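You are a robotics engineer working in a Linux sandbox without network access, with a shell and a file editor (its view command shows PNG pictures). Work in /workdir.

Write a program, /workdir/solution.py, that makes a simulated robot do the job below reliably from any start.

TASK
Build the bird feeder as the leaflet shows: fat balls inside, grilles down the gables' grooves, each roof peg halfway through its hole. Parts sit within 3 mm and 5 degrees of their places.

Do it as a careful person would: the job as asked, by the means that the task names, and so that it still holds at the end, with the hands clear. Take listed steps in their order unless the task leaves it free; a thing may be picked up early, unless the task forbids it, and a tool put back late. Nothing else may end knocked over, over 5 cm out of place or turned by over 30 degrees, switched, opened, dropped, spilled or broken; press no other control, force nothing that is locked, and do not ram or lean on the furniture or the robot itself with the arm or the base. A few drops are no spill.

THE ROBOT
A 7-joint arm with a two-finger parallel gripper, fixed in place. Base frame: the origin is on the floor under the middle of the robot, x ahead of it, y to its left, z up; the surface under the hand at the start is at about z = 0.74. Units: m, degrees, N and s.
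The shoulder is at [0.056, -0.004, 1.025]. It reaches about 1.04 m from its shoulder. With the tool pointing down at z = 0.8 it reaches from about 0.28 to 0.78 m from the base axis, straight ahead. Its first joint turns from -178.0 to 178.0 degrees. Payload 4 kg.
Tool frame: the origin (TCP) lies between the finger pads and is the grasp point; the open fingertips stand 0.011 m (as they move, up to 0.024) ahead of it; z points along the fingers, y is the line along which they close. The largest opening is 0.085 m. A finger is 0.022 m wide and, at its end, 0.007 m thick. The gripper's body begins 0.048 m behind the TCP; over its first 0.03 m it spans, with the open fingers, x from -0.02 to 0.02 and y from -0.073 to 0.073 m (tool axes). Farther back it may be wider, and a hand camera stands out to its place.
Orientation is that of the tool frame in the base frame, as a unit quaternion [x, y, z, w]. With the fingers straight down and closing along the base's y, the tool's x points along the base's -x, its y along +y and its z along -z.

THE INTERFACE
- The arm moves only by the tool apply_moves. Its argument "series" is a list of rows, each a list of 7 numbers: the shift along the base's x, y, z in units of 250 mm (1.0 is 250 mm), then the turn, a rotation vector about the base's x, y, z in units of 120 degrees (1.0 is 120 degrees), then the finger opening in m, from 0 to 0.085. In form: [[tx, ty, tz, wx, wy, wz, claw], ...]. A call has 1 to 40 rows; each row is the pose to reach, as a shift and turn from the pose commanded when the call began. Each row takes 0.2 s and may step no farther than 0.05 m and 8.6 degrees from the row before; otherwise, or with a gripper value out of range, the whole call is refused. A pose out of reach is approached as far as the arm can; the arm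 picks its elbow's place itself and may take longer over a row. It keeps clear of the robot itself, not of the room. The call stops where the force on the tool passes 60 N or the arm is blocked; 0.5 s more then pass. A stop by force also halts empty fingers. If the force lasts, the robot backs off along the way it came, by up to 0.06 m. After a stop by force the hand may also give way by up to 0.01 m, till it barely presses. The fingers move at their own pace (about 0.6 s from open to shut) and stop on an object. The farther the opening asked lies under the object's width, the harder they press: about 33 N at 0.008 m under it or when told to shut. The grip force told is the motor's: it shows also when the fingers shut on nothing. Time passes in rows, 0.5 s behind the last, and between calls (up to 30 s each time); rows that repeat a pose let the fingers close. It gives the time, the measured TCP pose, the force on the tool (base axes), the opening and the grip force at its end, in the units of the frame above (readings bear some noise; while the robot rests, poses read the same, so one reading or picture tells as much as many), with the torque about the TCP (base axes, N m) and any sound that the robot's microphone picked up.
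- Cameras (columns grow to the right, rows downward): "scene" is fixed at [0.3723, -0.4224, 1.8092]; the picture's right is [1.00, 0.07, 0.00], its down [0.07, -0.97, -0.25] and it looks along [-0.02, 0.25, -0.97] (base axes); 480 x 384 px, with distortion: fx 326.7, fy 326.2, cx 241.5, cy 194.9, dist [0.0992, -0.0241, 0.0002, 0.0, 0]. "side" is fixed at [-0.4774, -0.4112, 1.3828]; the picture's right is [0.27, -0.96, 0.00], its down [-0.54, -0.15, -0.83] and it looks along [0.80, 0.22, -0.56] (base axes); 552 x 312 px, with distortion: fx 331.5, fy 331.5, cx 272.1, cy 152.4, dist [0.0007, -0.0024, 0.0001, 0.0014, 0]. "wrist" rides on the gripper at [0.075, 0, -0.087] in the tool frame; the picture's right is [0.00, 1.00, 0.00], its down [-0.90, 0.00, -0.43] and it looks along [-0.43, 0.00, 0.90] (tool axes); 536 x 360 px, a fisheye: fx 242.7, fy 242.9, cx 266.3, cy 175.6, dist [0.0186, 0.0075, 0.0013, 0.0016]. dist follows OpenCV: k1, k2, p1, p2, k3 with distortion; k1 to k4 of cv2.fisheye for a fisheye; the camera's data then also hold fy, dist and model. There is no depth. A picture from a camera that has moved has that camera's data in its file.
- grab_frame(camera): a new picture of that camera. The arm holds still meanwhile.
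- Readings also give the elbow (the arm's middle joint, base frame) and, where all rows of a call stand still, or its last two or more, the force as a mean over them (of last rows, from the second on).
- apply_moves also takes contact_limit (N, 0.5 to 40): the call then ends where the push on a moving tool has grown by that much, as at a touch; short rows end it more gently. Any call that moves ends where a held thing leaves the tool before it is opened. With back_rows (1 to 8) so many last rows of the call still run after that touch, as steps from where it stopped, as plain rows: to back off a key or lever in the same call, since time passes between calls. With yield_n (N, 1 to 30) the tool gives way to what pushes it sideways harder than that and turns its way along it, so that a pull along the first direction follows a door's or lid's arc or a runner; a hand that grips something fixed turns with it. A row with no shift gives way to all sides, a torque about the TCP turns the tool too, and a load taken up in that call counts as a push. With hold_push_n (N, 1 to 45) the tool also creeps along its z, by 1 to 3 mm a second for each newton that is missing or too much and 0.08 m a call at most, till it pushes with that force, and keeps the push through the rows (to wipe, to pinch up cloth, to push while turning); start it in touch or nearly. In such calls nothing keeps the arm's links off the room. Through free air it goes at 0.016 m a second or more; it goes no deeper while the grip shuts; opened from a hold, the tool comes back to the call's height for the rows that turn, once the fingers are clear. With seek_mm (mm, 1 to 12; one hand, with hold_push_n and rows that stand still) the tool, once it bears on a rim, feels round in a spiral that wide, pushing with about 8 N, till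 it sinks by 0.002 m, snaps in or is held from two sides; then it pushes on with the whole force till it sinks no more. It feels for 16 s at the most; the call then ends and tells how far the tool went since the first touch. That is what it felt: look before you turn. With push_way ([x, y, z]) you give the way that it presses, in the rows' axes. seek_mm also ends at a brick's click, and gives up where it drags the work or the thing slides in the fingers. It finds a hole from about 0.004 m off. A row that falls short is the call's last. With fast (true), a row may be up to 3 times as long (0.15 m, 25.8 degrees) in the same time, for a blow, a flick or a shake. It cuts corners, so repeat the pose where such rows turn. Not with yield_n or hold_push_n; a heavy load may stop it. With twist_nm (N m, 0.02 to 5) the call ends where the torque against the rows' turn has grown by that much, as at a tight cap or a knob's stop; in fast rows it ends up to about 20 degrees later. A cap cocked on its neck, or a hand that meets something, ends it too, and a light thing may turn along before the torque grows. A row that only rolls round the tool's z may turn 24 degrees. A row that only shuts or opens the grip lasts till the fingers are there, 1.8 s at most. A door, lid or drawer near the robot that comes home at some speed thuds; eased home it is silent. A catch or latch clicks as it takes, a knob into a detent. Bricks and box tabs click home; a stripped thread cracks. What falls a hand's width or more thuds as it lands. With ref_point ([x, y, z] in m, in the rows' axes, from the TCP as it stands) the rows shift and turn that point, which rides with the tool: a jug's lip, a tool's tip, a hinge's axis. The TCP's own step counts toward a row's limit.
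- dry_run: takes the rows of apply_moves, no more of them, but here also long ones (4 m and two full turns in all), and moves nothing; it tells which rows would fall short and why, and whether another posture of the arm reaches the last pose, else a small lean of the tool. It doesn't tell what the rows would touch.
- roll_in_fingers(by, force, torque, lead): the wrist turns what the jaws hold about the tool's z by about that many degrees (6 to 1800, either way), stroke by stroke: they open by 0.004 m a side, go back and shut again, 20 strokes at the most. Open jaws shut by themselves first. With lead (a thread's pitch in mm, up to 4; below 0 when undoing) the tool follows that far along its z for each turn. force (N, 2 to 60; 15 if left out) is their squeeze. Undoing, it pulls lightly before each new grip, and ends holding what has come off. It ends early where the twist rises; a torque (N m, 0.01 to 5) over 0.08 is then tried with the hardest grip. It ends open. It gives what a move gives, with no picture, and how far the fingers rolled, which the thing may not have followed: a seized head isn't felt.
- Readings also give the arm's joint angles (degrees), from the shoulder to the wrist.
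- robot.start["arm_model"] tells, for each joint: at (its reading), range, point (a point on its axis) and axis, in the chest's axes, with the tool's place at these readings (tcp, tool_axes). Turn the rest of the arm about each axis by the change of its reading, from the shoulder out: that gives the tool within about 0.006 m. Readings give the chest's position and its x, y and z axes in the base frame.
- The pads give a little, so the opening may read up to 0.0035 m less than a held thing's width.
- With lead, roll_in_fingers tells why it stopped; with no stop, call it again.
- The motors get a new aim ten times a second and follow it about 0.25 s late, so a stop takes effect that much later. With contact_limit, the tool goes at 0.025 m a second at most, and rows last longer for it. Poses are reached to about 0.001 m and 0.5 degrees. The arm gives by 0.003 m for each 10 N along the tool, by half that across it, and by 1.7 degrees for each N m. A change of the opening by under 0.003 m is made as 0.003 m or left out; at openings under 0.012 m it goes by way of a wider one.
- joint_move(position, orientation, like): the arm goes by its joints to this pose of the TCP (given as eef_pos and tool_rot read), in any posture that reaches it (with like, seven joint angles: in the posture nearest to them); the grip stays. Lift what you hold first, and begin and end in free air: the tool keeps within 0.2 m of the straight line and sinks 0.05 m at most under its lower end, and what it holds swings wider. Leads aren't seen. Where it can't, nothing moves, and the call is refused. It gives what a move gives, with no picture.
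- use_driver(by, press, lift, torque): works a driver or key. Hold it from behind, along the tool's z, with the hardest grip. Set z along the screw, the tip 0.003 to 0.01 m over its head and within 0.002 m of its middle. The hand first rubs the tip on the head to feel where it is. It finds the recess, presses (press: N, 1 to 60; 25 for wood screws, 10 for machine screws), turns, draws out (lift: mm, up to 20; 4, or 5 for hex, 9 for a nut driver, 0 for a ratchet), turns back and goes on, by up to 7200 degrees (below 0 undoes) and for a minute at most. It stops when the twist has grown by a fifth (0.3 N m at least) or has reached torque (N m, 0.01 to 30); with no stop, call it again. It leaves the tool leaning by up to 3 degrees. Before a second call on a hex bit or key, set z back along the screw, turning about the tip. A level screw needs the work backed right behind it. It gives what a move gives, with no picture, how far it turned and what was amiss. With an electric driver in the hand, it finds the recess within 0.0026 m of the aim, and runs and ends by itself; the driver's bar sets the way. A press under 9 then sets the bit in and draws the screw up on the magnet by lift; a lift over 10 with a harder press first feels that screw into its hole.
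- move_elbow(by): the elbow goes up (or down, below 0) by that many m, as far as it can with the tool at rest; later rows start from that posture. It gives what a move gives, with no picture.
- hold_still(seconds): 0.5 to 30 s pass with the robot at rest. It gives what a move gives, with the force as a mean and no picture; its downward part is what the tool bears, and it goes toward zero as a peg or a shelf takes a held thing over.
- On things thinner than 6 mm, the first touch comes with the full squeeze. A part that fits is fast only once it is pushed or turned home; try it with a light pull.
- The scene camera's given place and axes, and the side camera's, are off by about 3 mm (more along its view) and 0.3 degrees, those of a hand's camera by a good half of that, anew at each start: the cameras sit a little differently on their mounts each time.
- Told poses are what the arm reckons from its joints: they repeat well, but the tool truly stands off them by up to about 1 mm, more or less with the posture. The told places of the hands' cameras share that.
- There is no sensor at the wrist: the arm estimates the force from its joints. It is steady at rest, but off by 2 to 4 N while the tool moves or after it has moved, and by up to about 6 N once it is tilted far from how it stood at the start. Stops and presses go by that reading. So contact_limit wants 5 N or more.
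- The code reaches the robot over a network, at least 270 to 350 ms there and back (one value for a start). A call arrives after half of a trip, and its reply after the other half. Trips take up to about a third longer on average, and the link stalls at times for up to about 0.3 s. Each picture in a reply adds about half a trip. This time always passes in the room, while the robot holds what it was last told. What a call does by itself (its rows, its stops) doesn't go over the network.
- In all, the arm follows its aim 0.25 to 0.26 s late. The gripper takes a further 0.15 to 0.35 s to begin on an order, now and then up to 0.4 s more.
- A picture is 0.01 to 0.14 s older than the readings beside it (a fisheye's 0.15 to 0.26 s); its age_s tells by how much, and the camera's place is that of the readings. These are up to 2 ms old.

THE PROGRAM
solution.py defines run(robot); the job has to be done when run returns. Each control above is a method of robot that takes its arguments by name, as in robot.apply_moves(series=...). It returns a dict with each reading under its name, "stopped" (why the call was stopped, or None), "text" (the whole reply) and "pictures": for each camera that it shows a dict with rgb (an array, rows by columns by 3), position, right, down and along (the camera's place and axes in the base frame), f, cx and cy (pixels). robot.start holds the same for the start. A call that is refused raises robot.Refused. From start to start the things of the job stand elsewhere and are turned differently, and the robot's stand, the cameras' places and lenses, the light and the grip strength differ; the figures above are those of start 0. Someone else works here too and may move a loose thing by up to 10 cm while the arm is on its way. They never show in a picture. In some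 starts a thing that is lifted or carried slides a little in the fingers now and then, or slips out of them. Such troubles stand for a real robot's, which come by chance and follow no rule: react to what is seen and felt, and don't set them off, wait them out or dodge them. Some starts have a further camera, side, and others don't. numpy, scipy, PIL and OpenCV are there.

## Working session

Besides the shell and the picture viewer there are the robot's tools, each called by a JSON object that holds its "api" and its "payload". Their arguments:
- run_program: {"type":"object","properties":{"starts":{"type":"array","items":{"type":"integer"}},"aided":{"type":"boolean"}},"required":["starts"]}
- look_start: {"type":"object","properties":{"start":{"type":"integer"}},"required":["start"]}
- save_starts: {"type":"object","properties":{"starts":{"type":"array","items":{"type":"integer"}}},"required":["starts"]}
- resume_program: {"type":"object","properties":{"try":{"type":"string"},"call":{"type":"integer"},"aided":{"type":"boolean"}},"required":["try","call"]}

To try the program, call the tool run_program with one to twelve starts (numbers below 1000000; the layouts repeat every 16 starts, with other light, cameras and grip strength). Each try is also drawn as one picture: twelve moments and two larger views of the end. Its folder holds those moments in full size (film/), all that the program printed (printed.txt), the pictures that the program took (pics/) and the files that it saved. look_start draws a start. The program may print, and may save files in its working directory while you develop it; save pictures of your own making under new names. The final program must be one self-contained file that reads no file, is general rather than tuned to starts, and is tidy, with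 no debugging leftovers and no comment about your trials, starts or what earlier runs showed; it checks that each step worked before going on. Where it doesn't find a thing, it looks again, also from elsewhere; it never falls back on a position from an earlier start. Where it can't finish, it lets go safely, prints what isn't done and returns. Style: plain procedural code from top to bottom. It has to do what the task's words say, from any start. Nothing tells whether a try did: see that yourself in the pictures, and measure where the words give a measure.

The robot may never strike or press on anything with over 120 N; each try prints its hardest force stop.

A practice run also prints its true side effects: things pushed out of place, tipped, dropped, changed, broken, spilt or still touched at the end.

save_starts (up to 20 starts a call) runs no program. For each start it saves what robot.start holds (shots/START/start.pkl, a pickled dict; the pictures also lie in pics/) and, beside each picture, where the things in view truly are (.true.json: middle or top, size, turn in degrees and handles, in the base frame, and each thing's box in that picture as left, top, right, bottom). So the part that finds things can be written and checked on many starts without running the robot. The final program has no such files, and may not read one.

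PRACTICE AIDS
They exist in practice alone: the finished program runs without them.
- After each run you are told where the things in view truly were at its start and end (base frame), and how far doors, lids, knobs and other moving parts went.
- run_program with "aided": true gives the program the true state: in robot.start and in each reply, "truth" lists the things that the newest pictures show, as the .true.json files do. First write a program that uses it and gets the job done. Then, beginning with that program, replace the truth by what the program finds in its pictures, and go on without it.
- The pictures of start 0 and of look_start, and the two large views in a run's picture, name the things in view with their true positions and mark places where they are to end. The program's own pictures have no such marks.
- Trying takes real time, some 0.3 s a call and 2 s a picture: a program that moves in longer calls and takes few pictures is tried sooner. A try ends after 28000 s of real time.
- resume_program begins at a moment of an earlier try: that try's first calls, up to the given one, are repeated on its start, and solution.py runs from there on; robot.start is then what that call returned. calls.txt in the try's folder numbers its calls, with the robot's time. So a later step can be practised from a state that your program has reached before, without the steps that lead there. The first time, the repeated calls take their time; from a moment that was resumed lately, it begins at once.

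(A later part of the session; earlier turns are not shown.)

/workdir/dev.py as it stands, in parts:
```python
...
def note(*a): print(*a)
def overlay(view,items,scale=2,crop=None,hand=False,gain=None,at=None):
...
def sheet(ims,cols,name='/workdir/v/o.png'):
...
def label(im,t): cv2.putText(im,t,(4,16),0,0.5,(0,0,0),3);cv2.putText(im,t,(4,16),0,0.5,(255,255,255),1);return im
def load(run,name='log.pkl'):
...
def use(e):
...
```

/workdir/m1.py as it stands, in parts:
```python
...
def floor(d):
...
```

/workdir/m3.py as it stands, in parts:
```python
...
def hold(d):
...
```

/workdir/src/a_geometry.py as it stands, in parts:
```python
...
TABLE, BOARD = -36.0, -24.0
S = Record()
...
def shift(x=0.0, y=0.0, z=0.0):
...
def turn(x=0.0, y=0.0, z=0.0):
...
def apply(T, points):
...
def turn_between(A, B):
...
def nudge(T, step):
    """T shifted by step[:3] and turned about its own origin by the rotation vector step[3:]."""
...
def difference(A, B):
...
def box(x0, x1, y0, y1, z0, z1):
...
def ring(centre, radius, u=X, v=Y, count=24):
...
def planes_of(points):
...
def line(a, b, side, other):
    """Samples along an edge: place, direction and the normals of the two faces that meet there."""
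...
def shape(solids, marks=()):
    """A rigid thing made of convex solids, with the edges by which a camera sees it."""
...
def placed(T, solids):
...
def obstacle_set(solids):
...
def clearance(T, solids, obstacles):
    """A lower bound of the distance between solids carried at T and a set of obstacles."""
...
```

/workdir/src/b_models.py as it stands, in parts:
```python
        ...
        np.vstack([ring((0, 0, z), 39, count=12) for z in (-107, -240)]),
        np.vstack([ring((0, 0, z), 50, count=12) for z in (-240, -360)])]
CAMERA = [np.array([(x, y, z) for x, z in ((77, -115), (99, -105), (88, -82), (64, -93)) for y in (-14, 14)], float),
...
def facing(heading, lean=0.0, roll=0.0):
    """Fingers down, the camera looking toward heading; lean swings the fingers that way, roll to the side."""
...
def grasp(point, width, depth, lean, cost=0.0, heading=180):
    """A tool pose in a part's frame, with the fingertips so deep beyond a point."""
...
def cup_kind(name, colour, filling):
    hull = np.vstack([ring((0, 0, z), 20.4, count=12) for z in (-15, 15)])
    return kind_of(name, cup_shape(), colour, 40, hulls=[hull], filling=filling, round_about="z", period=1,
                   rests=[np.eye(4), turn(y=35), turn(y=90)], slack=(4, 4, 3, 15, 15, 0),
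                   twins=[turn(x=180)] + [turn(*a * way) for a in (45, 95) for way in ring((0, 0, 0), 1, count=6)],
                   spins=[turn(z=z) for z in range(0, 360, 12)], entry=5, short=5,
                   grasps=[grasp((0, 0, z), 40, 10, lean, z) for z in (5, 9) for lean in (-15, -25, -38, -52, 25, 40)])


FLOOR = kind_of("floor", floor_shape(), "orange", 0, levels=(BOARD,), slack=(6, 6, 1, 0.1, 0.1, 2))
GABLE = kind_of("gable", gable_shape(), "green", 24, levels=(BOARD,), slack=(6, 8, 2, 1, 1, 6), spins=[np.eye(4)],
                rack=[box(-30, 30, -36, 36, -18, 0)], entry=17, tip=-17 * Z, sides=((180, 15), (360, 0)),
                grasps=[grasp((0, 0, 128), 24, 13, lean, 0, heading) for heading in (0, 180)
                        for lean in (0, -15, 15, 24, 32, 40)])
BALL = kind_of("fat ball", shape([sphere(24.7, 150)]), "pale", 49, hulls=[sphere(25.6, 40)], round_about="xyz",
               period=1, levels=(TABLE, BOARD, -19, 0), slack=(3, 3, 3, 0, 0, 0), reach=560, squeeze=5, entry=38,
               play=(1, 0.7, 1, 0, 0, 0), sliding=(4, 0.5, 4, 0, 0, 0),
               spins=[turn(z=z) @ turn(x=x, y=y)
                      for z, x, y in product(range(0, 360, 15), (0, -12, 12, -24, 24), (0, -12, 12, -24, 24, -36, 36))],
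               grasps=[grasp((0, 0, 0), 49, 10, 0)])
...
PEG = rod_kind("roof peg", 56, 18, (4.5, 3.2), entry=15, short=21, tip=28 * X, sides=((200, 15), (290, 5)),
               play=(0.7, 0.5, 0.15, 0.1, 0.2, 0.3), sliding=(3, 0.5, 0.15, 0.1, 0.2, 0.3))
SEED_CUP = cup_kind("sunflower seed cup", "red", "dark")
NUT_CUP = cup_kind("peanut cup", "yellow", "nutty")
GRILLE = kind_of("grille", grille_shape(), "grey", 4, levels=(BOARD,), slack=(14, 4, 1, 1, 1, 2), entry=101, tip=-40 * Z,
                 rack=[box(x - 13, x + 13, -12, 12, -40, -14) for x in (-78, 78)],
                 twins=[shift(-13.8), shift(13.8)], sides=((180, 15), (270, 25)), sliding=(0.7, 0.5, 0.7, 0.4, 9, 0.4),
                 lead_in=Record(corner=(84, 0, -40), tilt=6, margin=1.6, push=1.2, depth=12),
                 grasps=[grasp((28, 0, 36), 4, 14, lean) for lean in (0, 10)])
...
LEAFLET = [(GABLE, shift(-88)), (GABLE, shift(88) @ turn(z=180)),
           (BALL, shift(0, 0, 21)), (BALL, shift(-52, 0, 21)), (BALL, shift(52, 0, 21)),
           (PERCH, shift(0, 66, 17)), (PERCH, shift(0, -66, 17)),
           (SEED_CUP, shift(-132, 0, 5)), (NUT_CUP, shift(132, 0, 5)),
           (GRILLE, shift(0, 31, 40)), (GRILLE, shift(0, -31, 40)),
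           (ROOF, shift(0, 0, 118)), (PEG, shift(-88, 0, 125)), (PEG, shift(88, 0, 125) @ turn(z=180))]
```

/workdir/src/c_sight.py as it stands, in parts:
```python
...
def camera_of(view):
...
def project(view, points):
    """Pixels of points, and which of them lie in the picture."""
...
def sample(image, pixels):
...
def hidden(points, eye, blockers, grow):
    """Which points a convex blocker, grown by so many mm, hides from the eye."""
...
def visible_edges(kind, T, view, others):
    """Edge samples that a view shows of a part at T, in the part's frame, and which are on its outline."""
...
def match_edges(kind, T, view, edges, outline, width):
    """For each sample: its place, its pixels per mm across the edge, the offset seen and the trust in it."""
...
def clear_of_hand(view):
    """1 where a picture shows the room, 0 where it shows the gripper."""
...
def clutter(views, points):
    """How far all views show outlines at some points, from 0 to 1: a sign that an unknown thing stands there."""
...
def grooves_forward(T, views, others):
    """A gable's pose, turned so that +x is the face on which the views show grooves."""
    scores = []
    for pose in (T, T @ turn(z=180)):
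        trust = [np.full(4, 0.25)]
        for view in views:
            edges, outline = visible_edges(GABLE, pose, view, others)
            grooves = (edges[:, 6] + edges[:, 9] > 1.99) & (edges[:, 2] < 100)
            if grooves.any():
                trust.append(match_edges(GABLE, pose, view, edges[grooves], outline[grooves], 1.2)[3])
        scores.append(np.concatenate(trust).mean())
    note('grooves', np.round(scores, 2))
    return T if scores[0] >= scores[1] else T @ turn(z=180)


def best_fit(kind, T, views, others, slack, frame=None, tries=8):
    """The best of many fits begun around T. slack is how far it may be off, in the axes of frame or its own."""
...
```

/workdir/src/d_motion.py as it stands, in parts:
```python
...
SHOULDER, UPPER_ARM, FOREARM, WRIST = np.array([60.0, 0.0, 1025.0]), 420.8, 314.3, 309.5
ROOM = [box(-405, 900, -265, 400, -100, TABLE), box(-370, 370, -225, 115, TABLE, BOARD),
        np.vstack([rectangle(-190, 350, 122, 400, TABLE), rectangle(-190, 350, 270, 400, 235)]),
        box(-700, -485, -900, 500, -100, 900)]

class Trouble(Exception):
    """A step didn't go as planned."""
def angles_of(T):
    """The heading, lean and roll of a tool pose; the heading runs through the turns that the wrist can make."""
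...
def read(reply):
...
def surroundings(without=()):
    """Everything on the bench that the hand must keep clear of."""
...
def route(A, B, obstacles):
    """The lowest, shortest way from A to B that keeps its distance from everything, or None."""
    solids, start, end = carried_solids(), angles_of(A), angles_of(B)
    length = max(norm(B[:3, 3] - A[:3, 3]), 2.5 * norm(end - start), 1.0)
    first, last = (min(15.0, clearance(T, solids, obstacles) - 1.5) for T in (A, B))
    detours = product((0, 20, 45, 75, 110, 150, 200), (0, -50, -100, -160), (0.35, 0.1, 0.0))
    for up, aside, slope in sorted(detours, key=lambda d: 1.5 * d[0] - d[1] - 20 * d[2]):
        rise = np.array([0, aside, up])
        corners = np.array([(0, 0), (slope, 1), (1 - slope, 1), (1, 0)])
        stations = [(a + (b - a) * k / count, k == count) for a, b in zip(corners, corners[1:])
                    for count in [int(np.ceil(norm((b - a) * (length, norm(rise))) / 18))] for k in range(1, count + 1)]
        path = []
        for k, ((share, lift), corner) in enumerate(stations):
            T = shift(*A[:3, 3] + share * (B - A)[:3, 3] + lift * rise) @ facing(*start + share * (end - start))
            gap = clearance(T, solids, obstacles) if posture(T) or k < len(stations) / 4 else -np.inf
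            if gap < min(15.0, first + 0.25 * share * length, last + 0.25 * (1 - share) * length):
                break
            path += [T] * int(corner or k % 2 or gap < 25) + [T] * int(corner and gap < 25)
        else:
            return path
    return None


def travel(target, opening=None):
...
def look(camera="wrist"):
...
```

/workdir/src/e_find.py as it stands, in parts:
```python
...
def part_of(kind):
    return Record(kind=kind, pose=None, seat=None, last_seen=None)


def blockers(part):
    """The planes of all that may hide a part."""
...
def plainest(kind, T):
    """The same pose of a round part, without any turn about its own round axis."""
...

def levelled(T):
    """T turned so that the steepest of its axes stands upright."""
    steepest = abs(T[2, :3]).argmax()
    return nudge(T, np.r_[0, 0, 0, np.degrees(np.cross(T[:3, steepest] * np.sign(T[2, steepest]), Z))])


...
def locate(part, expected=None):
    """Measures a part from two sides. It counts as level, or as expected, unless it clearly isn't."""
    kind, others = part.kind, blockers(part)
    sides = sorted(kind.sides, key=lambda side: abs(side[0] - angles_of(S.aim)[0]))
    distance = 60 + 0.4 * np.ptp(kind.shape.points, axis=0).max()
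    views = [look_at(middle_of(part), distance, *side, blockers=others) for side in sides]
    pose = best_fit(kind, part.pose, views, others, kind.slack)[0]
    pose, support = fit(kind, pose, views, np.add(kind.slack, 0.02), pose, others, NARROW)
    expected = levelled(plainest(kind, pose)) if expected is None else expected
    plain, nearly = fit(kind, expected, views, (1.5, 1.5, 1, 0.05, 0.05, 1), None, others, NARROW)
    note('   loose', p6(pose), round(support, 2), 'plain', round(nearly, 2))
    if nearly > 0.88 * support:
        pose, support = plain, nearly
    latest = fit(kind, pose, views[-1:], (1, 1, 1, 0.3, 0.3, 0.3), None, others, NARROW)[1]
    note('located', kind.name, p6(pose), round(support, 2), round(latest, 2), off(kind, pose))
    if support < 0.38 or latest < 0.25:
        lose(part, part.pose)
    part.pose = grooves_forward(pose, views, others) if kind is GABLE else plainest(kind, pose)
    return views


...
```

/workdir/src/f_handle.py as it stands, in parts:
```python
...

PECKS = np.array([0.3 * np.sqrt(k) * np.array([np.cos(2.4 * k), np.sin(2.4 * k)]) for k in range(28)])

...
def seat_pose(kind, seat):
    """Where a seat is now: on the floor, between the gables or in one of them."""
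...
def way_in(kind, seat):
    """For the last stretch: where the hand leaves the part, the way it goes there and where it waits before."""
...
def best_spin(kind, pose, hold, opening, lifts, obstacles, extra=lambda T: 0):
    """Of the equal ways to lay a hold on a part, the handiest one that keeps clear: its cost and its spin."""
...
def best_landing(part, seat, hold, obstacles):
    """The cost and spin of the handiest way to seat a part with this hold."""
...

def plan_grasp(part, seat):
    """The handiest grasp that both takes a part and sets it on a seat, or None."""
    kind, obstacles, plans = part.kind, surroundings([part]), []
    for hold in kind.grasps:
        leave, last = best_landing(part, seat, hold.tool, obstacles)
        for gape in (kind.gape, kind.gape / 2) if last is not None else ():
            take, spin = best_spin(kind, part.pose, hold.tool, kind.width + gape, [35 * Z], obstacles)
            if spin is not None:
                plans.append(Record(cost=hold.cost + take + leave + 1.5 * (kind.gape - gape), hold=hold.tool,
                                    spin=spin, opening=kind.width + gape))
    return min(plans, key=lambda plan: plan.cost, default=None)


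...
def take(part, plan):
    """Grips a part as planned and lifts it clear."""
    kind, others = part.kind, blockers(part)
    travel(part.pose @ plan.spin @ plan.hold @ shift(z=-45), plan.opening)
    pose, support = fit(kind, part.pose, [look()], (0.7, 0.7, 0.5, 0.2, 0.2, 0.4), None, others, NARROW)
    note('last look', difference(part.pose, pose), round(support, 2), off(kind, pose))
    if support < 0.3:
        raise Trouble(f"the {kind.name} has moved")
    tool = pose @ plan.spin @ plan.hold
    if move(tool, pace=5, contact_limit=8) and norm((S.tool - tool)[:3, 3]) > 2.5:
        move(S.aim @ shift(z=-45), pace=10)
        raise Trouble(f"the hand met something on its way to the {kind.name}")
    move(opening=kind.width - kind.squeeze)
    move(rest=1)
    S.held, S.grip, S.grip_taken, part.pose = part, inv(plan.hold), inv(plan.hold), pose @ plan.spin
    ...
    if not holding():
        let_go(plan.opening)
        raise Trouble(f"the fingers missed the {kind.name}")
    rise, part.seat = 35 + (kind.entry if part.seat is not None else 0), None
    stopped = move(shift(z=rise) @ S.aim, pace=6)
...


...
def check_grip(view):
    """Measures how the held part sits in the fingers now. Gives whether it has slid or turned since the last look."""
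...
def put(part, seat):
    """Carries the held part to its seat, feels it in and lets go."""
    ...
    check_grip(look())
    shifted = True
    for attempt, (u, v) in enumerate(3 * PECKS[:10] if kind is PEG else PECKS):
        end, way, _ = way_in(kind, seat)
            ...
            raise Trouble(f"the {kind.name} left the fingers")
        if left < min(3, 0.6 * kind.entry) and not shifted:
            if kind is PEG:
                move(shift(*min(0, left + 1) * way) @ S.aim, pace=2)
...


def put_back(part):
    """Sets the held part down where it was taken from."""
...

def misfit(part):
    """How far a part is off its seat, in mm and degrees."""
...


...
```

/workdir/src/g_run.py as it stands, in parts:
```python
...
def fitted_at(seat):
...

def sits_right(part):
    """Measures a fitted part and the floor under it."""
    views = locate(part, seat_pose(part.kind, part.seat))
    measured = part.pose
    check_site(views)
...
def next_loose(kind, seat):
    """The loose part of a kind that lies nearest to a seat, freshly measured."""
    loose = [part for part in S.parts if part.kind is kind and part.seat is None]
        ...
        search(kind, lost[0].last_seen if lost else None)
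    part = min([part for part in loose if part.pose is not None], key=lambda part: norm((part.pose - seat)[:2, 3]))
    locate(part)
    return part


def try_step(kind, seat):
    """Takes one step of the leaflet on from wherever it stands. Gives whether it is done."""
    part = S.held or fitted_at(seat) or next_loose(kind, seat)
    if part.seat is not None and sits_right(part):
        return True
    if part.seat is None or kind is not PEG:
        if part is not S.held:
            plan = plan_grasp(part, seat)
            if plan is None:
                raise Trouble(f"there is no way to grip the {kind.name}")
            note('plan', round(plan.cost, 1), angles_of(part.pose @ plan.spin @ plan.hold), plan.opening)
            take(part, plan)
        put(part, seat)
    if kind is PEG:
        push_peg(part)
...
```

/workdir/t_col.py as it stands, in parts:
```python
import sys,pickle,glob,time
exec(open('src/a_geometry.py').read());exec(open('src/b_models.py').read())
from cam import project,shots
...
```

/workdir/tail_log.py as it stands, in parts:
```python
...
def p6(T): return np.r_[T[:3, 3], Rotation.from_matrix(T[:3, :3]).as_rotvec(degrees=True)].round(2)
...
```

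View /workdir/runs/016_start213/film.png

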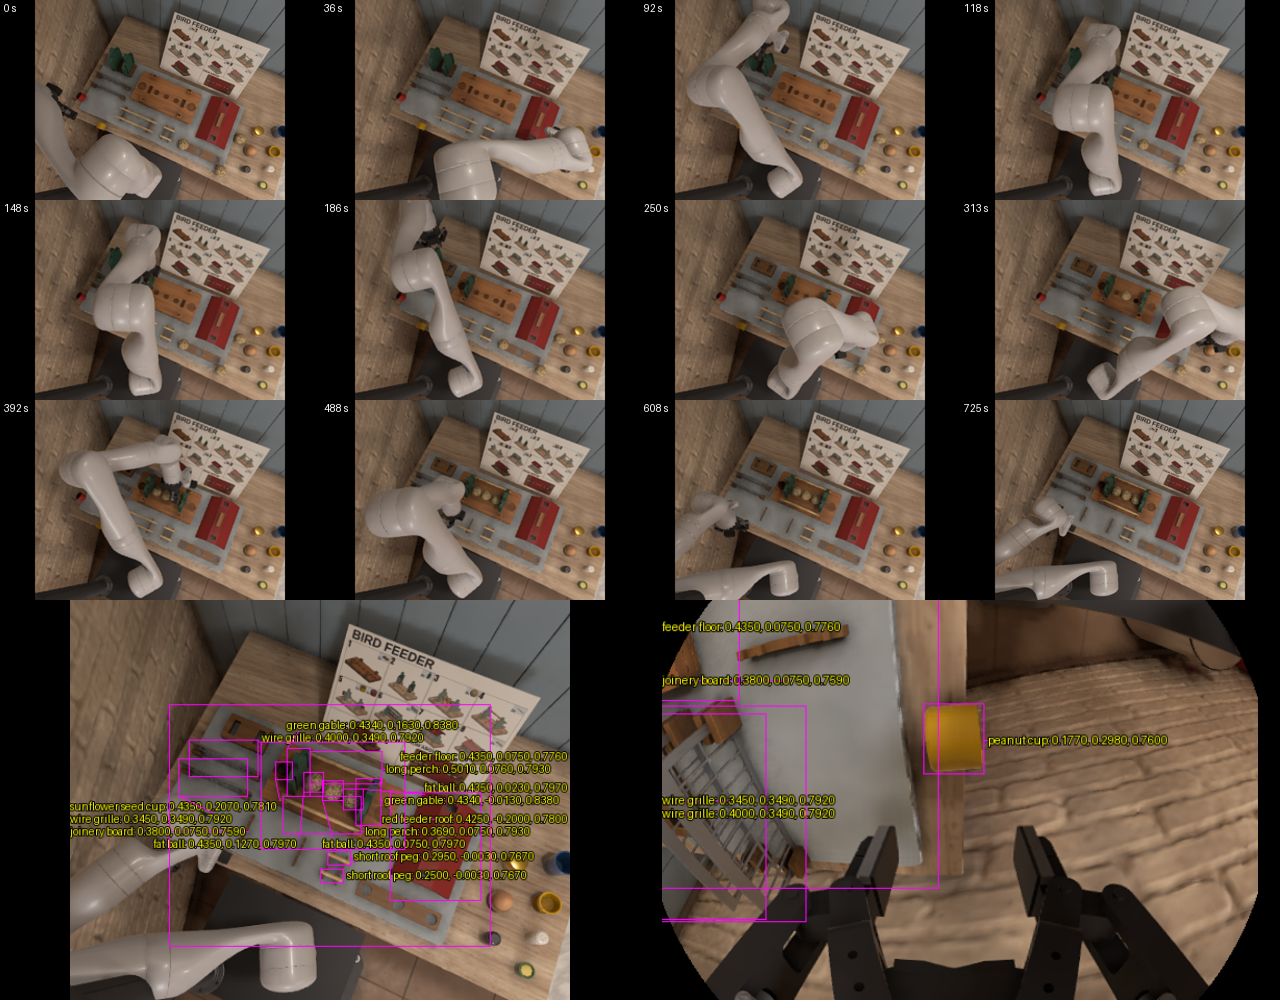

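```bash
cd /workdir; cat > t9.py <<'E'
exec(open('dev.py').read())
ims=[]
for r,idx in (('016_start217',(71,72)),('016_start213',(78,79)),('016_start213',(2,3)),('016_start209',(2,3))):
    L=load(r);use(L[-1]);V=[L[i]['view'] for i in idx];res=[]
    ys,zs=np.meshgrid(np.arange(-700,100,4.),np.arange(-600,150,4.))
    def warp(v,x,k):
        P=np.c_[(x+k*(ys+300)).ravel(),ys.ravel(),zs.ravel()];uv,ok=project(v,P);uv=uv.reshape(*ys.shape,2)
        ok&=~hidden(P,camera_of(v)[:3,3],[planes_of(ROOM[0])],10)
        g=np.log(v.rgb.mean(2)+10);w=sample(g,uv);w=w-cv2.GaussianBlur(w,(0,0),6)
        return np.clip(w,-.1,.1),ok.reshape(ys.shape)*(sample(clear_of_hand(v),uv)>.9)
    for x in range(-540,-380,4):
      for k in (-.1,0,.1):
        (a,oa),(b,ob)=[warp(v,x,k) for v in V];m=(oa*ob)>0
        if m.sum()>500: res.append((round(np.corrcoef(a[m],b[m])[0,1],2),x,k,int(m.sum())))
    print(r,idx,sorted(res)[::-1][:4])
    ims+=[overlay(v,[],1) for v in V]
sheet(ims[:6],3)
E
python t9.py
```

```text
016_start217 (71, 72) [(np.float64(0.26), -392, 0, 8787), (np.float64(0.26), -392, -0.1, 7986), (np.float64(0.24), -396, 0, 8883), (np.float64(0.24), -400, 0.1, 9811)]
016_start213 (78, 79) [(np.float64(0.34), -384, -0.1, 11673), (np.float64(0.32), -388, -0.1, 11690), (np.float64(0.28), -392, -0.1, 11722), (np.float64(0.24), -396, -0.1, 11731)]
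016_start213 (2, 3) [(np.float64(0.27), -400, 0, 6621), (np.float64(0.26), -396, 0, 6673), (np.float64(0.25), -384, -0.1, 6897), (np.float64(0.25), -392, 0, 6743)]
016_start209 (2, 3) [(np.float64(0.28), -384, 0, 6019), (np.float64(0.28), -388, 0, 5960), (np.float64(0.25), -392, 0, 5903), (np.float64(0.21), -404, 0.1, 5637)]
```

View /workdir/v/o.png

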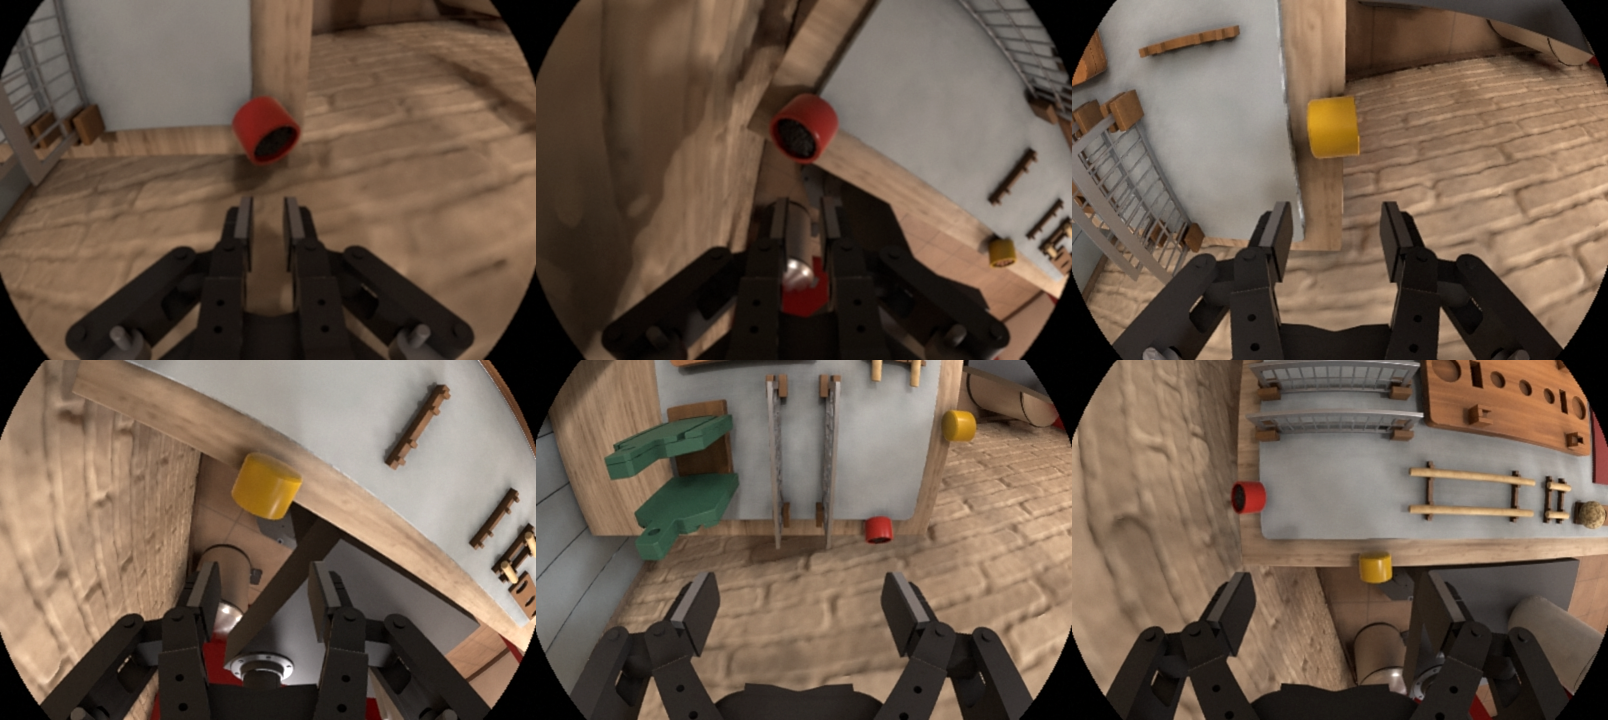

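```bash
cd /workdir; cat > t9.py <<'E'
exec(open('dev.py').read())
L=load('016_start213');use(L[-1]);ims=[]
for i in (3,79,4):
    v=L[i]['view'];xs=np.arange(-900,100,2.);ys=np.arange(300,-1100,-2.)
    gx,gy=np.meshgrid(xs,ys);uv,ok=project(v,np.c_[gx.ravel(),gy.ravel(),np.full(gx.size,-776.)])
    im=np.clip(sample(v.rgb,uv.reshape(*gx.shape,2))[...,::-1]*1.5,0,255).astype(np.uint8)*ok.reshape(*gx.shape,1);im=np.ascontiguousarray(im.astype(np.uint8))
    for x in range(-800,1,100): cv2.line(im,(int((x+900)/2),0),(int((x+900)/2),700),(0,255,0) if x==-400 else (255,255,0),1) if x in(-400,-500) else None
    for y in range(200,-1001,-200): cv2.putText(im,str(y),(0,int((300-y)/2)),0,.4,(255,255,255))
    ims.append(im)
sheet(ims,3)
E
python t9.py
```

```text
(no output)
```

View /workdir/v/o.png

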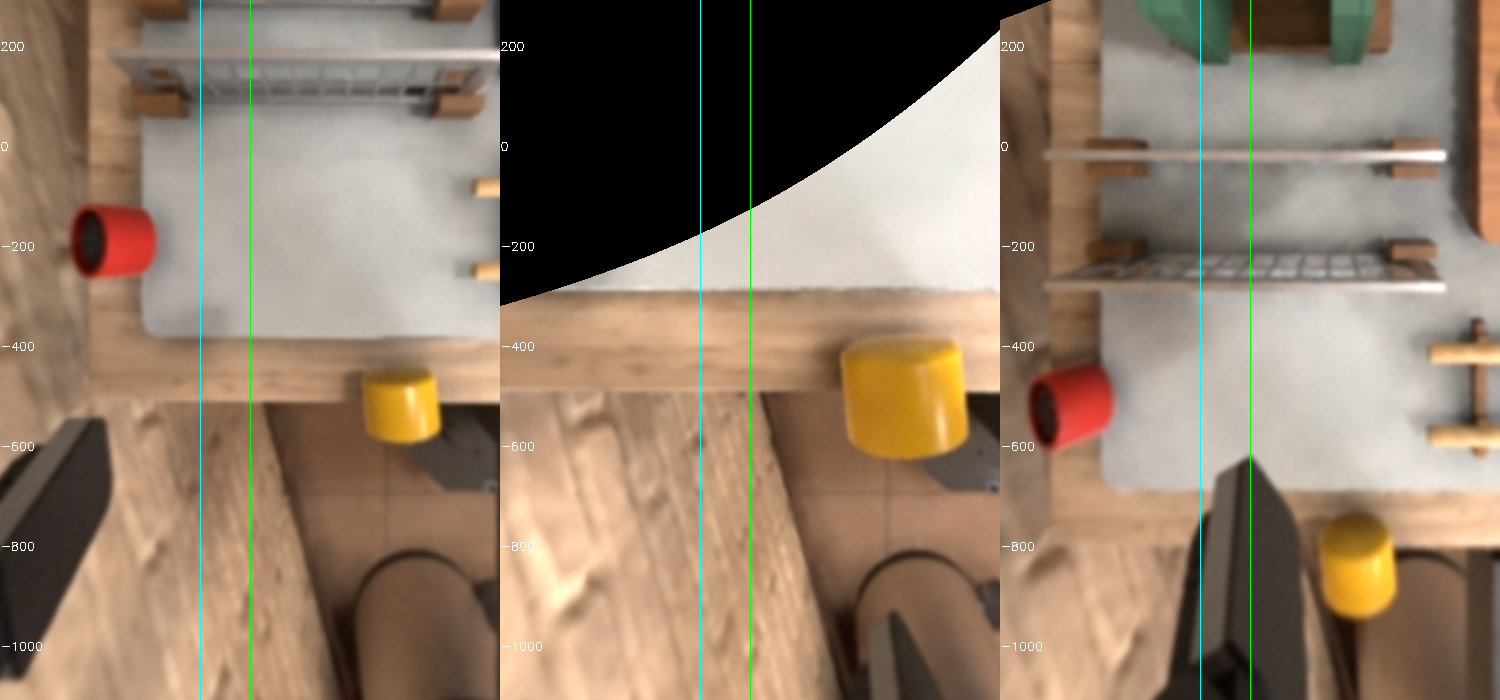

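```bash
cd /workdir; cat > t9.py <<'E'
exec(open('dev.py').read())
ims=[]
for s in (209,210,212,216,218,219):
    L=load(f'016_start{s}');use(L[-1])
    v=L[3]['view'];xs=np.arange(-600,-100,2.);ys=np.arange(-400,-1100,-2.)
    gx,gy=np.meshgrid(xs,ys);uv,ok=project(v,np.c_[gx.ravel(),gy.ravel(),np.full(gx.size,-776.)])
    im=np.clip(sample(v.rgb,uv.reshape(*gx.shape,2))[...,::-1]*1.5,0,255).astype(np.uint8)*ok.reshape(*gx.shape,1);im=np.ascontiguousarray(im.astype(np.uint8))
    for y in range(-400,-1100,-40): cv2.circle(im,(int((-497-.247*y+600)/2),int((-400-y)/2)),1,(0,255,0),-1)
    ims.append(label(im,str(s)))
sheet(ims,6)
E
python t9.py; grep "grooves\|located gable\|FITTED\|plan" runs/016_start215/log.txt | cut -c1-150 | head -16; grep -h "grooves" runs/016*/log.txt | awk '{print $3,$4,$5}' | tr '\n' ' '; grep "cup" runs/016_start216/log.txt | grep -v candid | head -4 | cut -c1-160
```

```text
[32/15] located gable [-230.47 56.89 -4.77 -0.  0.01 -179.84] 0.57 0.51 vs truth [0.2 0.7 1.7] yaw 0 tilt 0
[32/15] grooves [0.14 0.87]
[32/15] plan 3.7 [180.16 0. -0.01] 40
[58/21] located gable [-88.75 -2.35 0.57 0.19 -0.02 0.11] 0.67 0.52 vs truth [0.3 0.5 1.1] yaw 180 tilt 0
[58/21] grooves [0.83 0.05]
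[58/21] FITTED gable 1.0 0.2 TRUE [-89.1 -2.9 -0.5] yaw -180 tilt 0 floor [-0.7 -3.4 0.]
[63/23] located gable [-300.43 56.69 -5.21 -0.  0.01 -179.88] 0.59 0.75 vs truth [0.9 0.6 1.3] yaw -180 tilt 0
[63/23] grooves [0.29 0.13]
[63/23] plan 3.7 [180.12 0. -0.01] 40
[90/29] located gable [87.27 -1.97 0.31 -0.03 -0.31 179.97] 0.55 0.41 vs truth [0.3 1.3 0.8] yaw 180 tilt 0
[90/29] grooves [0.12 0.15]
[90/29] FITTED gable 0.9 180.0 TRUE [87. -3.2 -0.5] yaw 0 tilt 0 floor [-0.7 -3.4 0.]
[90/29] plan 3.7 [359.97 0.02 0.2] 40
[118/35] located gable [87.02 -2.45 0.07 0.03 0.31 -179.87] 0.51 0.38 vs truth [0. 0.8 0.6] yaw 0 tilt 0
[118/35] grooves [0.06 0.81]
[118/35] FITTED gable 0.4 179.9 TRUE [87. -3.2 -0.5] yaw -180 tilt 0 floor [-0.7 -3.4 0.]
[0.06 0.86]  [0.82 0.05]  [0.25 0.07]  [0.13 0.06]  [0.81 0.08]  [0.77 0.03]  [0.21 0.05]  [0.15 0.04]  [0.07 0.85]  [0.82 0.04]  [0.21 0.07]  [0.12 0.07]  [0.85 0.11]  [0.82 0.04]  [0.26 0.08]  [0.17 0.08]  [0.84 0.09]  [0.79 0.03]  [0.36 0.05]  [0.18 0.05]  [0.07 0.84]  [0.82 0.04]  [0.19 0.08]  [0.12 0.07]  [0.14 0.87]  [0.83 0.05]  [0.29 0.13]  [0.12 0.15]  [0.06 0.81]  [0.15 0.15]  [0.06 0.82]  [0.12 0.14]  [0.06 0.83]  [0.14 0.15]  [0.05 0.79]  [0.13 0.14]  [0.81 0.08]  [0.82 0.03]  [0.25 0.05]  [0.1 0.06]  [0.08 0.74]  [0.69 0.02]  [0.2 0.04]  [0.1 0.03]  [0.77 0.09]  [0.72 0.03]  [0.26 0.06]  [0.12 0.06]  [0.09 0.86]  [0.8 0.03]  [0.18 0.06]  [0.09 0.06]  [0.08 0.79]  [0.76 0.03]  [0.18 0.07]  [0.1 0.06]  [27/13] found sunflower seed cup [-382.12 35.42 -18.78 169.12 0.34 59.79] vs truth [-2.1 1.9 -5.8] yaw 89 tilt 36
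[27/13] found peanut cup [-153.46 -240.24 -14.42 23.87 -0.02 -0.] vs truth [0.6 -0.5 0.6] yaw -162 tilt 25
[294/70] ===== sunflower seed cup [-132. 0. 5.] call 294 real 855 cpu 82 clock 557.1
[299/72] located sunflower seed cup [-380.06 33.04 -15.07 -0.83 -37.65 0.08] 0.66 0.67 vs truth [1.4 -0.5 -2.1] yaw 89 tilt 35
```

View /workdir/v/o.png

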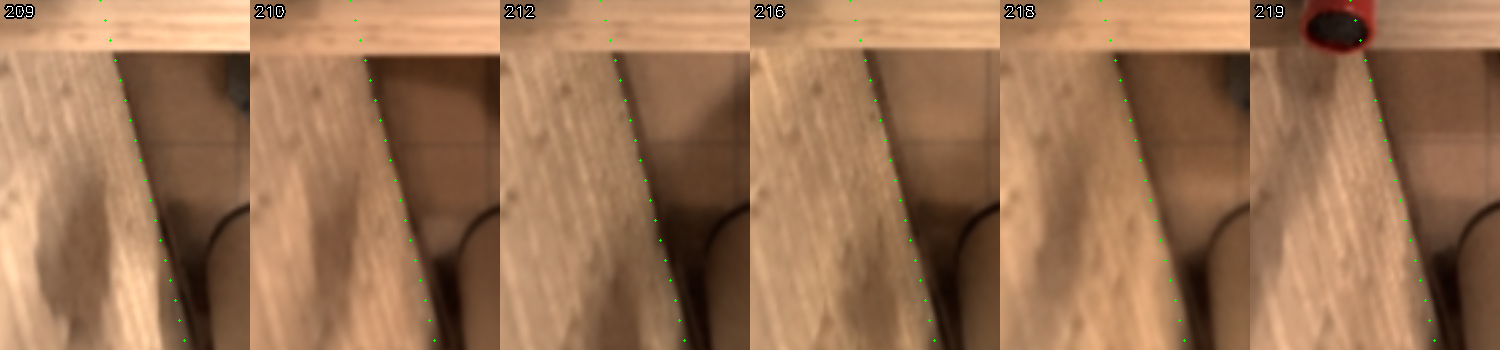

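```bash
cd /workdir; python - <<'E'
def sub(f,*pairs):
    s=open(f).read()
    for a,b in zip(pairs[::2],pairs[1::2]):
        assert a in s,(f,a)
        s=s.replace(a,b)
    open(f,'w').write(s)
open('sub.py','w').write('''def sub(f,*pairs):
    f='/workdir/src/'+f;s=open(f).read()
    for a,b in zip(pairs[::2],pairs[1::2]):
        assert a in s,(f,a)
        s=s.replace(a,b)
    open(f,'w').write(s)
''')
sub('src/d_motion.py',"        box(-700, -485, -900, 500, -100, 900)]","        apply(shift(-490) @ turn(z=13.9), box(-200, 0, -1100, 600, -100, 900))]",
'''    detours = product((0, 20, 45, 75, 110, 150, 200), (0, -50, -100, -160), (0.35, 0.1, 0.0))
    for up, aside, slope in sorted(detours, key=lambda d: 1.5 * d[0] - d[1] - 20 * d[2]):
        rise = np.array([0, aside, up])
''','''    detours = product((0, 20, 45, 75, 110, 150, 200), (0, -50, -100, -160), (0.35, 0.1, 0.0), (0, 1))
    for up, aside, slope, upright in sorted(detours, key=lambda d: 1.5 * d[0] - d[1] - 20 * d[2] + 70 * d[3]):
        rise = np.array([0, aside, up])
        height = max(norm(rise), 2.5 * upright * norm([start[1:], end[1:]], axis=1).max())
''',"(length, norm(rise))","(length, height)",
'''            T = shift(*A[:3, 3] + share * (B - A)[:3, 3] + lift * rise) @ facing(*start + share * (end - start))
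''','''            angles = (start + share * (end - start)) * (1 - upright * lift * np.array([0, 1, 1]))
            T = shift(*A[:3, 3] + share * (B - A)[:3, 3] + lift * rise) @ facing(*angles)
''')
sub('src/b_models.py',"np.vstack([ring((0, 0, z), 50, count=12) for z in (-240, -360)])]","np.vstack([ring((0, 0, z), radius, count=12) for z, radius in ((-240, 50), (-280, 64), (-340, 64), (-375, 35))])]",
"entry=101, tip=-40 * Z,","entry=110, tip=-40 * Z,",
"Record(corner=(84, 0, -40), tilt=6, margin=1.6, push=1.2, depth=12)","Record(corner=(84, 0, -40), tilt=8, margin=1.6, push=1.0, depth=20)",
"twins=[shift(-13.8), shift(13.8)], sides","twins=[shift(-13.8), shift(13.8)] + [shift(z=13) @ turn(y=y) for y in (-10, 10)],\n                 sides")
sub('src/c_sight.py',
'''    scores = []
    for pose in (T, T @ turn(z=180)):
        trust = [np.full(4, 0.25)]
        for view in views:
            edges, outline = visible_edges(GABLE, pose, view, others)
            grooves = (edges[:, 6] + edges[:, 9] > 1.99) & (edges[:, 2] < 100)
            if grooves.any():
                trust.append(match_edges(GABLE, pose, view, edges[grooves], outline[grooves], 1.2)[3])
        scores.append(np.concatenate(trust).mean())
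    note('grooves', np.round(scores, 2))
    return T if scores[0] >= scores[1] else T @ turn(z=180)
''','''    evidence = 0.0
    for (sign, pose), view in product(((1, T), (-1, T @ turn(z=180))), views):
        edges, outline = visible_edges(GABLE, pose, view, others)
        sight = (inv(pose) @ camera_of(view))[:3, 3] - edges[:, :3]
        grooves = (edges[:, 6] + edges[:, 9] > 1.99) & (edges[:, 2] < 100) & (sight[:, 0] > 0.28 * norm(sight, axis=1))
        if grooves.any():
            evidence += sign * (match_edges(GABLE, pose, view, edges[grooves], outline[grooves], 1.2)[3] - 0.38).sum()
    note('grooves', np.round(evidence, 2))
    return T if evidence > -2 else T @ turn(z=180)
''')
sub('src/e_find.py',"seat=None, last_seen=None)","seat=None, last_seen=None, tried=[])",
'''def levelled(T):
    """T turned so that the steepest of its axes stands upright."""
    steepest = abs(T[2, :3]).argmax()
    return nudge(T, np.r_[0, 0, 0, np.degrees(np.cross(T[:3, steepest] * np.sign(T[2, steepest]), Z))])
''','''def settled(kind, T):
    """The nearest pose in which a part rests level on one of its supports."""
    steepest = abs(T[2, :3]).argmax()
    T = nudge(T, np.r_[0, 0, 0, np.degrees(np.cross(T[:3, steepest] * np.sign(T[2, steepest]), Z))])
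    return shift(z=min(np.subtract(kind.levels, apply(T, kind.shape.points)[:, 2].min()), key=abs)) @ T
''',"levelled(plainest(kind, pose))","settled(kind, plainest(kind, pose))")
sub('src/f_handle.py',
'''def plan_grasp(part, seat):
    """The handiest grasp that both takes a part and sets it on a seat, or None."""
    kind, obstacles, plans = part.kind, surroundings([part]), []
''','''def plan_grasp(part, seat, views):
    """The handiest grasp that both takes a part and sets it on a seat, or None."""
    def risk(T):
        failed = sum(np.exp(-(norm(turn_between(T, tried)) / 25) ** 2) for tried in part.tried)
        return 30 * failed + (60 * clutter(views, apply(T, FINGER_ROOM)) if kind is BALL else 0)

    kind, obstacles, plans = part.kind, surroundings([part]), []
''',"kind.width + gape, [35 * Z], obstacles)","kind.width + gape, [35 * Z], obstacles, risk)",
"PECKS = np","FINGER_ROOM = np.array(list(product((-14, 0, 14), (-50, -40, 40, 50), (-25, -10, 5))))\nPECKS = np",
'''    travel(part.pose @ plan.spin @ plan.hold @ shift(z=-45), plan.opening)
''','''    part.tried.append(part.pose @ plan.spin @ plan.hold)
    travel(part.tried[-1] @ shift(z=-45), plan.opening)
''',
'''        raise Trouble(f"the {kind.name} has moved")
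''','''        part.tried.pop()
        raise Trouble(f"the {kind.name} has moved")
''',
'''    rise, part.seat = 35 +''','''    part.tried = []
    rise, part.seat = 35 +''',
'''    if support < 0.3:
        raise Trouble("the floor has moved")
    S.floor.pose = pose
''','''    if support < 0.4:
        moved, better = best_fit(FLOOR, pose, views, others, (25, 25, 0.3, 0.04, 0.04, 6), tries=20)
        note('   site again', difference(S.floor_measured, moved), round(better, 2))
        S.floor_measured = pose = moved if better > max(0.45, 1.4 * support) else S.floor_measured
    S.floor.pose = pose
''',
'''    shifted = True
    for attempt''','''    shifted, allowed = True, 3
    for attempt''',
'''        if left < min(3, 0.6 * kind.entry) and not shifted:
''','''        allowed += 4 * (left < kind.entry - 4 and kind is not PEG)
        if left < min(allowed, max(3, kind.entry - 4), 15) and not shifted:
''')
sub('src/g_run.py','''    part = min([part for part in loose if part.pose is not None], key=lambda part: norm((part.pose - seat)[:2, 3]))
    locate(part)
    return part
''','''    return min([part for part in loose if part.pose is not None], key=lambda part: norm((part.pose - seat)[:2, 3]))
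''',"lies nearest to a seat, freshly measured.","lies nearest to a seat.",
'''def sits_right(part):
    """Measures a fitted part and the floor under it."""
    views = locate(part, seat_pose(part.kind, part.seat))
''','''def sits_right(part, views):
    """Whether a fitted part that was just measured is in its place on the floor."""
''',
'''    part = S.held or fitted_at(seat) or next_loose(kind, seat)
    if part.seat is not None and sits_right(part):
        return True
    if part.seat is None or kind is not PEG:
        if part is not S.held:
            plan = plan_grasp(part, seat)
            if plan is None:
                raise Trouble(f"there is no way to grip the {kind.name}")
            note('plan', round(plan.cost, 1), angles_of(part.pose @ plan.spin @ plan.hold), plan.opening)
            take(part, plan)
        put(part, seat)
''','''    part = fitted_at(seat) or next_loose(kind, seat)
    views = locate(part, None if part.seat is None else seat_pose(kind, seat))
    if part.seat is not None and sits_right(part, views):
        return True
    if part.seat is None or kind is not PEG:
        plan = plan_grasp(part, seat, views)
        if plan is None:
            raise Trouble(f"there is no way to grip the {kind.name}")
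        note('plan', round(plan.cost, 1), angles_of(part.pose @ plan.spin @ plan.hold), plan.opening)
        take(part, plan)
        put(part, seat)
''')
E
cat > t10.py <<'E'
exec(open('dev.py').read())
for r,i,kind in (('016_start216',71,SEED_CUP),('016_start217',72,SEED_CUP),('016_start213',79,NUT_CUP)):
    L=load(r);use(L[i]);S.reply={};S.floor_measured=L[i]['floor_measured'];V=[L[i-1]['view'],L[i]['view']]
    part=[p for p in S.parts if p.kind is kind][0]
    part.pose=plainest(kind,best_fit(kind,part.pose,V,blockers(part),kind.slack)[0]);print(r,p6(part.pose),apply(inv(S.bench),SHOULDER).round())
    seat=[s for k,s in LEAFLET if k is kind][0];obs=surroundings([part])
    for lean in (-15,-25,-38,-45,-52,-60,25,40,50,58):
        h=grasp((0,0,5),40,10,lean).tool
        a,sa=best_landing(part,seat,h,obs);b,sb=best_spin(kind,part.pose,h,56,[35*Z],obs)
        T=None if sb is None else part.pose@sb@h
        print(lean,round(a,1),None if sa is None else angles_of(way_in(kind,seat)[0]@sa@h).round(),round(b,1),None if sb is None else (angles_of(T).round(),bool(route(S.aim,T@shift(z=-45),surroundings()))))
E
python t10.py
```

```text
016_start216 [-380.05   33.05  -15.11   -1.26  -37.43    0.43] [ 183. -542.  249.]
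-15 inf None inf None
-25 inf None inf None
-38 31.6 [228. -38.   0.] inf None
-45 inf None inf None
-52 inf None 19.3 (array([343., -16.,  13.]), False)
-60 inf None inf None
25 25.1 [372.  25.  -0.] inf None
40 inf None inf None
50 inf None inf None
58 inf None inf None
016_start217 [-368.64 -232.68  -14.35   34.06  -17.48   -5.4 ] [  75. -474.  249.]
-15 inf None inf None
-25 inf None inf None
-38 inf None inf None
-45 inf None inf None
-52 inf None 9.2 (array([407., -15.,  11.]), False)
-60 inf None 10.7 (array([416., -22.,   4.]), False)
25 24.8 [360.  25.   0.] inf None
40 inf None 4.8 (array([226.,   3., -11.]), False)
50 inf None 5.0 (array([236.,  12.,  -4.]), False)
58 inf None 7.7 (array([236.,  20.,  -4.]), False)
016_start213 [-222.03 -259.43  -16.98   87.94    4.93    4.77] [  76. -376.  249.]
-15 inf None inf None
-25 inf None inf None
-38 31.9 [324. -38.   0.] 26.9 (array([459.,  50.,  -7.]), True)
-45 inf None 20.7 (array([459.,  43.,  -6.]), True)
-52 inf None 16.5 (array([458.,  36.,  -6.]), True)
-60 40.8 [360. -60.   0.] 13.8 (array([458.,  28.,  -6.]), True)
25 24.0 [216.  25.  -0.] inf None
40 32.6 [228.  40.  -0.] 35.8 (array([285., -46.,  20.]), True)
50 inf None 30.6 (array([283., -37.,  19.]), True)
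58 inf None 10.8 (array([278., -30.,   6.]), True)
```

```bash
cd /workdir; python - <<'E'
from sub import sub
sub('b_models.py',"for z in (5, 9) for lean in (-15, -25, -38, -52, 25, 40)])","for z in (5, 9) for lean in (0, -25, -38, -52, -60, 25, 40, 56)])")
sub('f_handle.py',
'''def plan_grasp(part, seat, views):
    """The handiest grasp that both takes a part and sets it on a seat, or None."""
''','''def plan_grasp(part, views, seat=None, stand=None):
    """The handiest grasp that both takes a part and sets it on a seat, or stands it on the board, or None."""
''',
'''        leave, last = best_landing(part, seat, hold.tool, obstacles)
''','''        leave, last = (best_landing(part, seat, hold.tool, obstacles) if stand is None else
                       best_spin(kind, stand, hold.tool, kind.width + kind.gape, [40 * Z], obstacles))
''',"spin=spin, opening=kind.width + gape))","spin=spin, opening=kind.width + gape, last=last))",
'''def misfit(part):''','''def stand_upright(part, views):
    """Moves a part that lies awkwardly to a free place on the board, from where it can be taken better."""
    kind, obstacles = part.kind, surroundings([part])
    places = [shift(x, y, BOARD - kind.shape.points[:, 2].min()) for x in range(-260, 130, 30) for y in (-195, -160, -125)]
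    room = obstacle_set(placed(shift(z=30), S.racks) + placed(S.floor.pose @ shift(z=30), FLOOR.hulls) + [
        points for other in S.parts if other is not part and other.pose is not None
        for points in placed(other.pose, other.kind.hulls)])
    places = [T for T in places if clearance(shift(z=25) @ T, kind.hulls, room) > 12]
    for stand in sorted(places, key=lambda T: abs(T[0, 3] + 90))[:6] if kind not in (GABLE, GRILLE) else ():
        plan = plan_grasp(part, views, stand=stand)
        if plan is not None:
            note('stand', p6(stand), round(plan.cost, 1), angles_of(part.pose @ plan.spin @ plan.hold), angles_of(stand @ plan.last @ plan.hold))
            take(part, plan)
            travel(shift(z=40) @ stand @ plan.last @ inv(S.grip))
            check_grip(look())
            part.pose = stand @ plan.last
            return put_back(part)
    raise Trouble(f"there is no way to grip the {kind.name}")


def misfit(part):''')
sub('g_run.py','''        plan = plan_grasp(part, seat, views)
        if plan is None:
            raise Trouble(f"there is no way to grip the {kind.name}")
''','''        plan = plan_grasp(part, views, seat)
        if plan is None:
            stand_upright(part, views)
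            return False
''')
E
cat > t10.py <<'E'
exec(open('dev.py').read())
def take(part,plan): raise Trouble('ok')
for r,i,kind in (('016_start216',71,SEED_CUP),('016_start217',72,SEED_CUP),('016_start213',79,NUT_CUP)):
    L=load(r);use(L[i]);S.reply={};S.floor_measured=L[i]['floor_measured'];V=[L[i-1]['view'],L[i]['view']]
    part=[p for p in S.parts if p.kind is kind][0]
    part.pose=plainest(kind,best_fit(kind,part.pose,V,blockers(part),kind.slack)[0]);t=time.time()
    try: stand_upright(part,V)
    except Trouble as e: print(e,time.time()-t)
E
python t10.py; grep -n "racks" src/*.py | cut -c1-140
```

```text
stand [ -80. -195.   -9.    0.    0.    0.] 37.6 [342.55 -16.29  13.26] [240. -52.  -0.]
ok 0.12153506278991699
stand [ -80. -195.   -9.    0.    0.    0.] 24.4 [226.3    3.03 -10.82] [300.  40.  -0.]
ok 0.22394943237304688
stand [ -80. -195.   -9.    0.    0.    0.] 39.3 [278.07 -31.92   6.1 ] [408.  56.  -0.]
ok 0.0819253921508789
src/d_motion.py:84:    solids = ROOM + S.racks
src/e_find.py:20:    planes = [planes_of(points) for points in S.racks]
src/e_find.py:112:    S.racks = []
src/e_find.py:115:        S.racks += [points for part in S.parts if part.kind is kind and part.pose is not None
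src/f_handle.py:266:    room = obstacle_set(placed(shift(z=30), S.racks) + placed(S.floor.pose @ shift(z=30), FLOOR.hulls) + [
src/g_run.py:75:    S.floor, S.held, S.racks = part_of(FLOOR), None, UNEXPLORED
```

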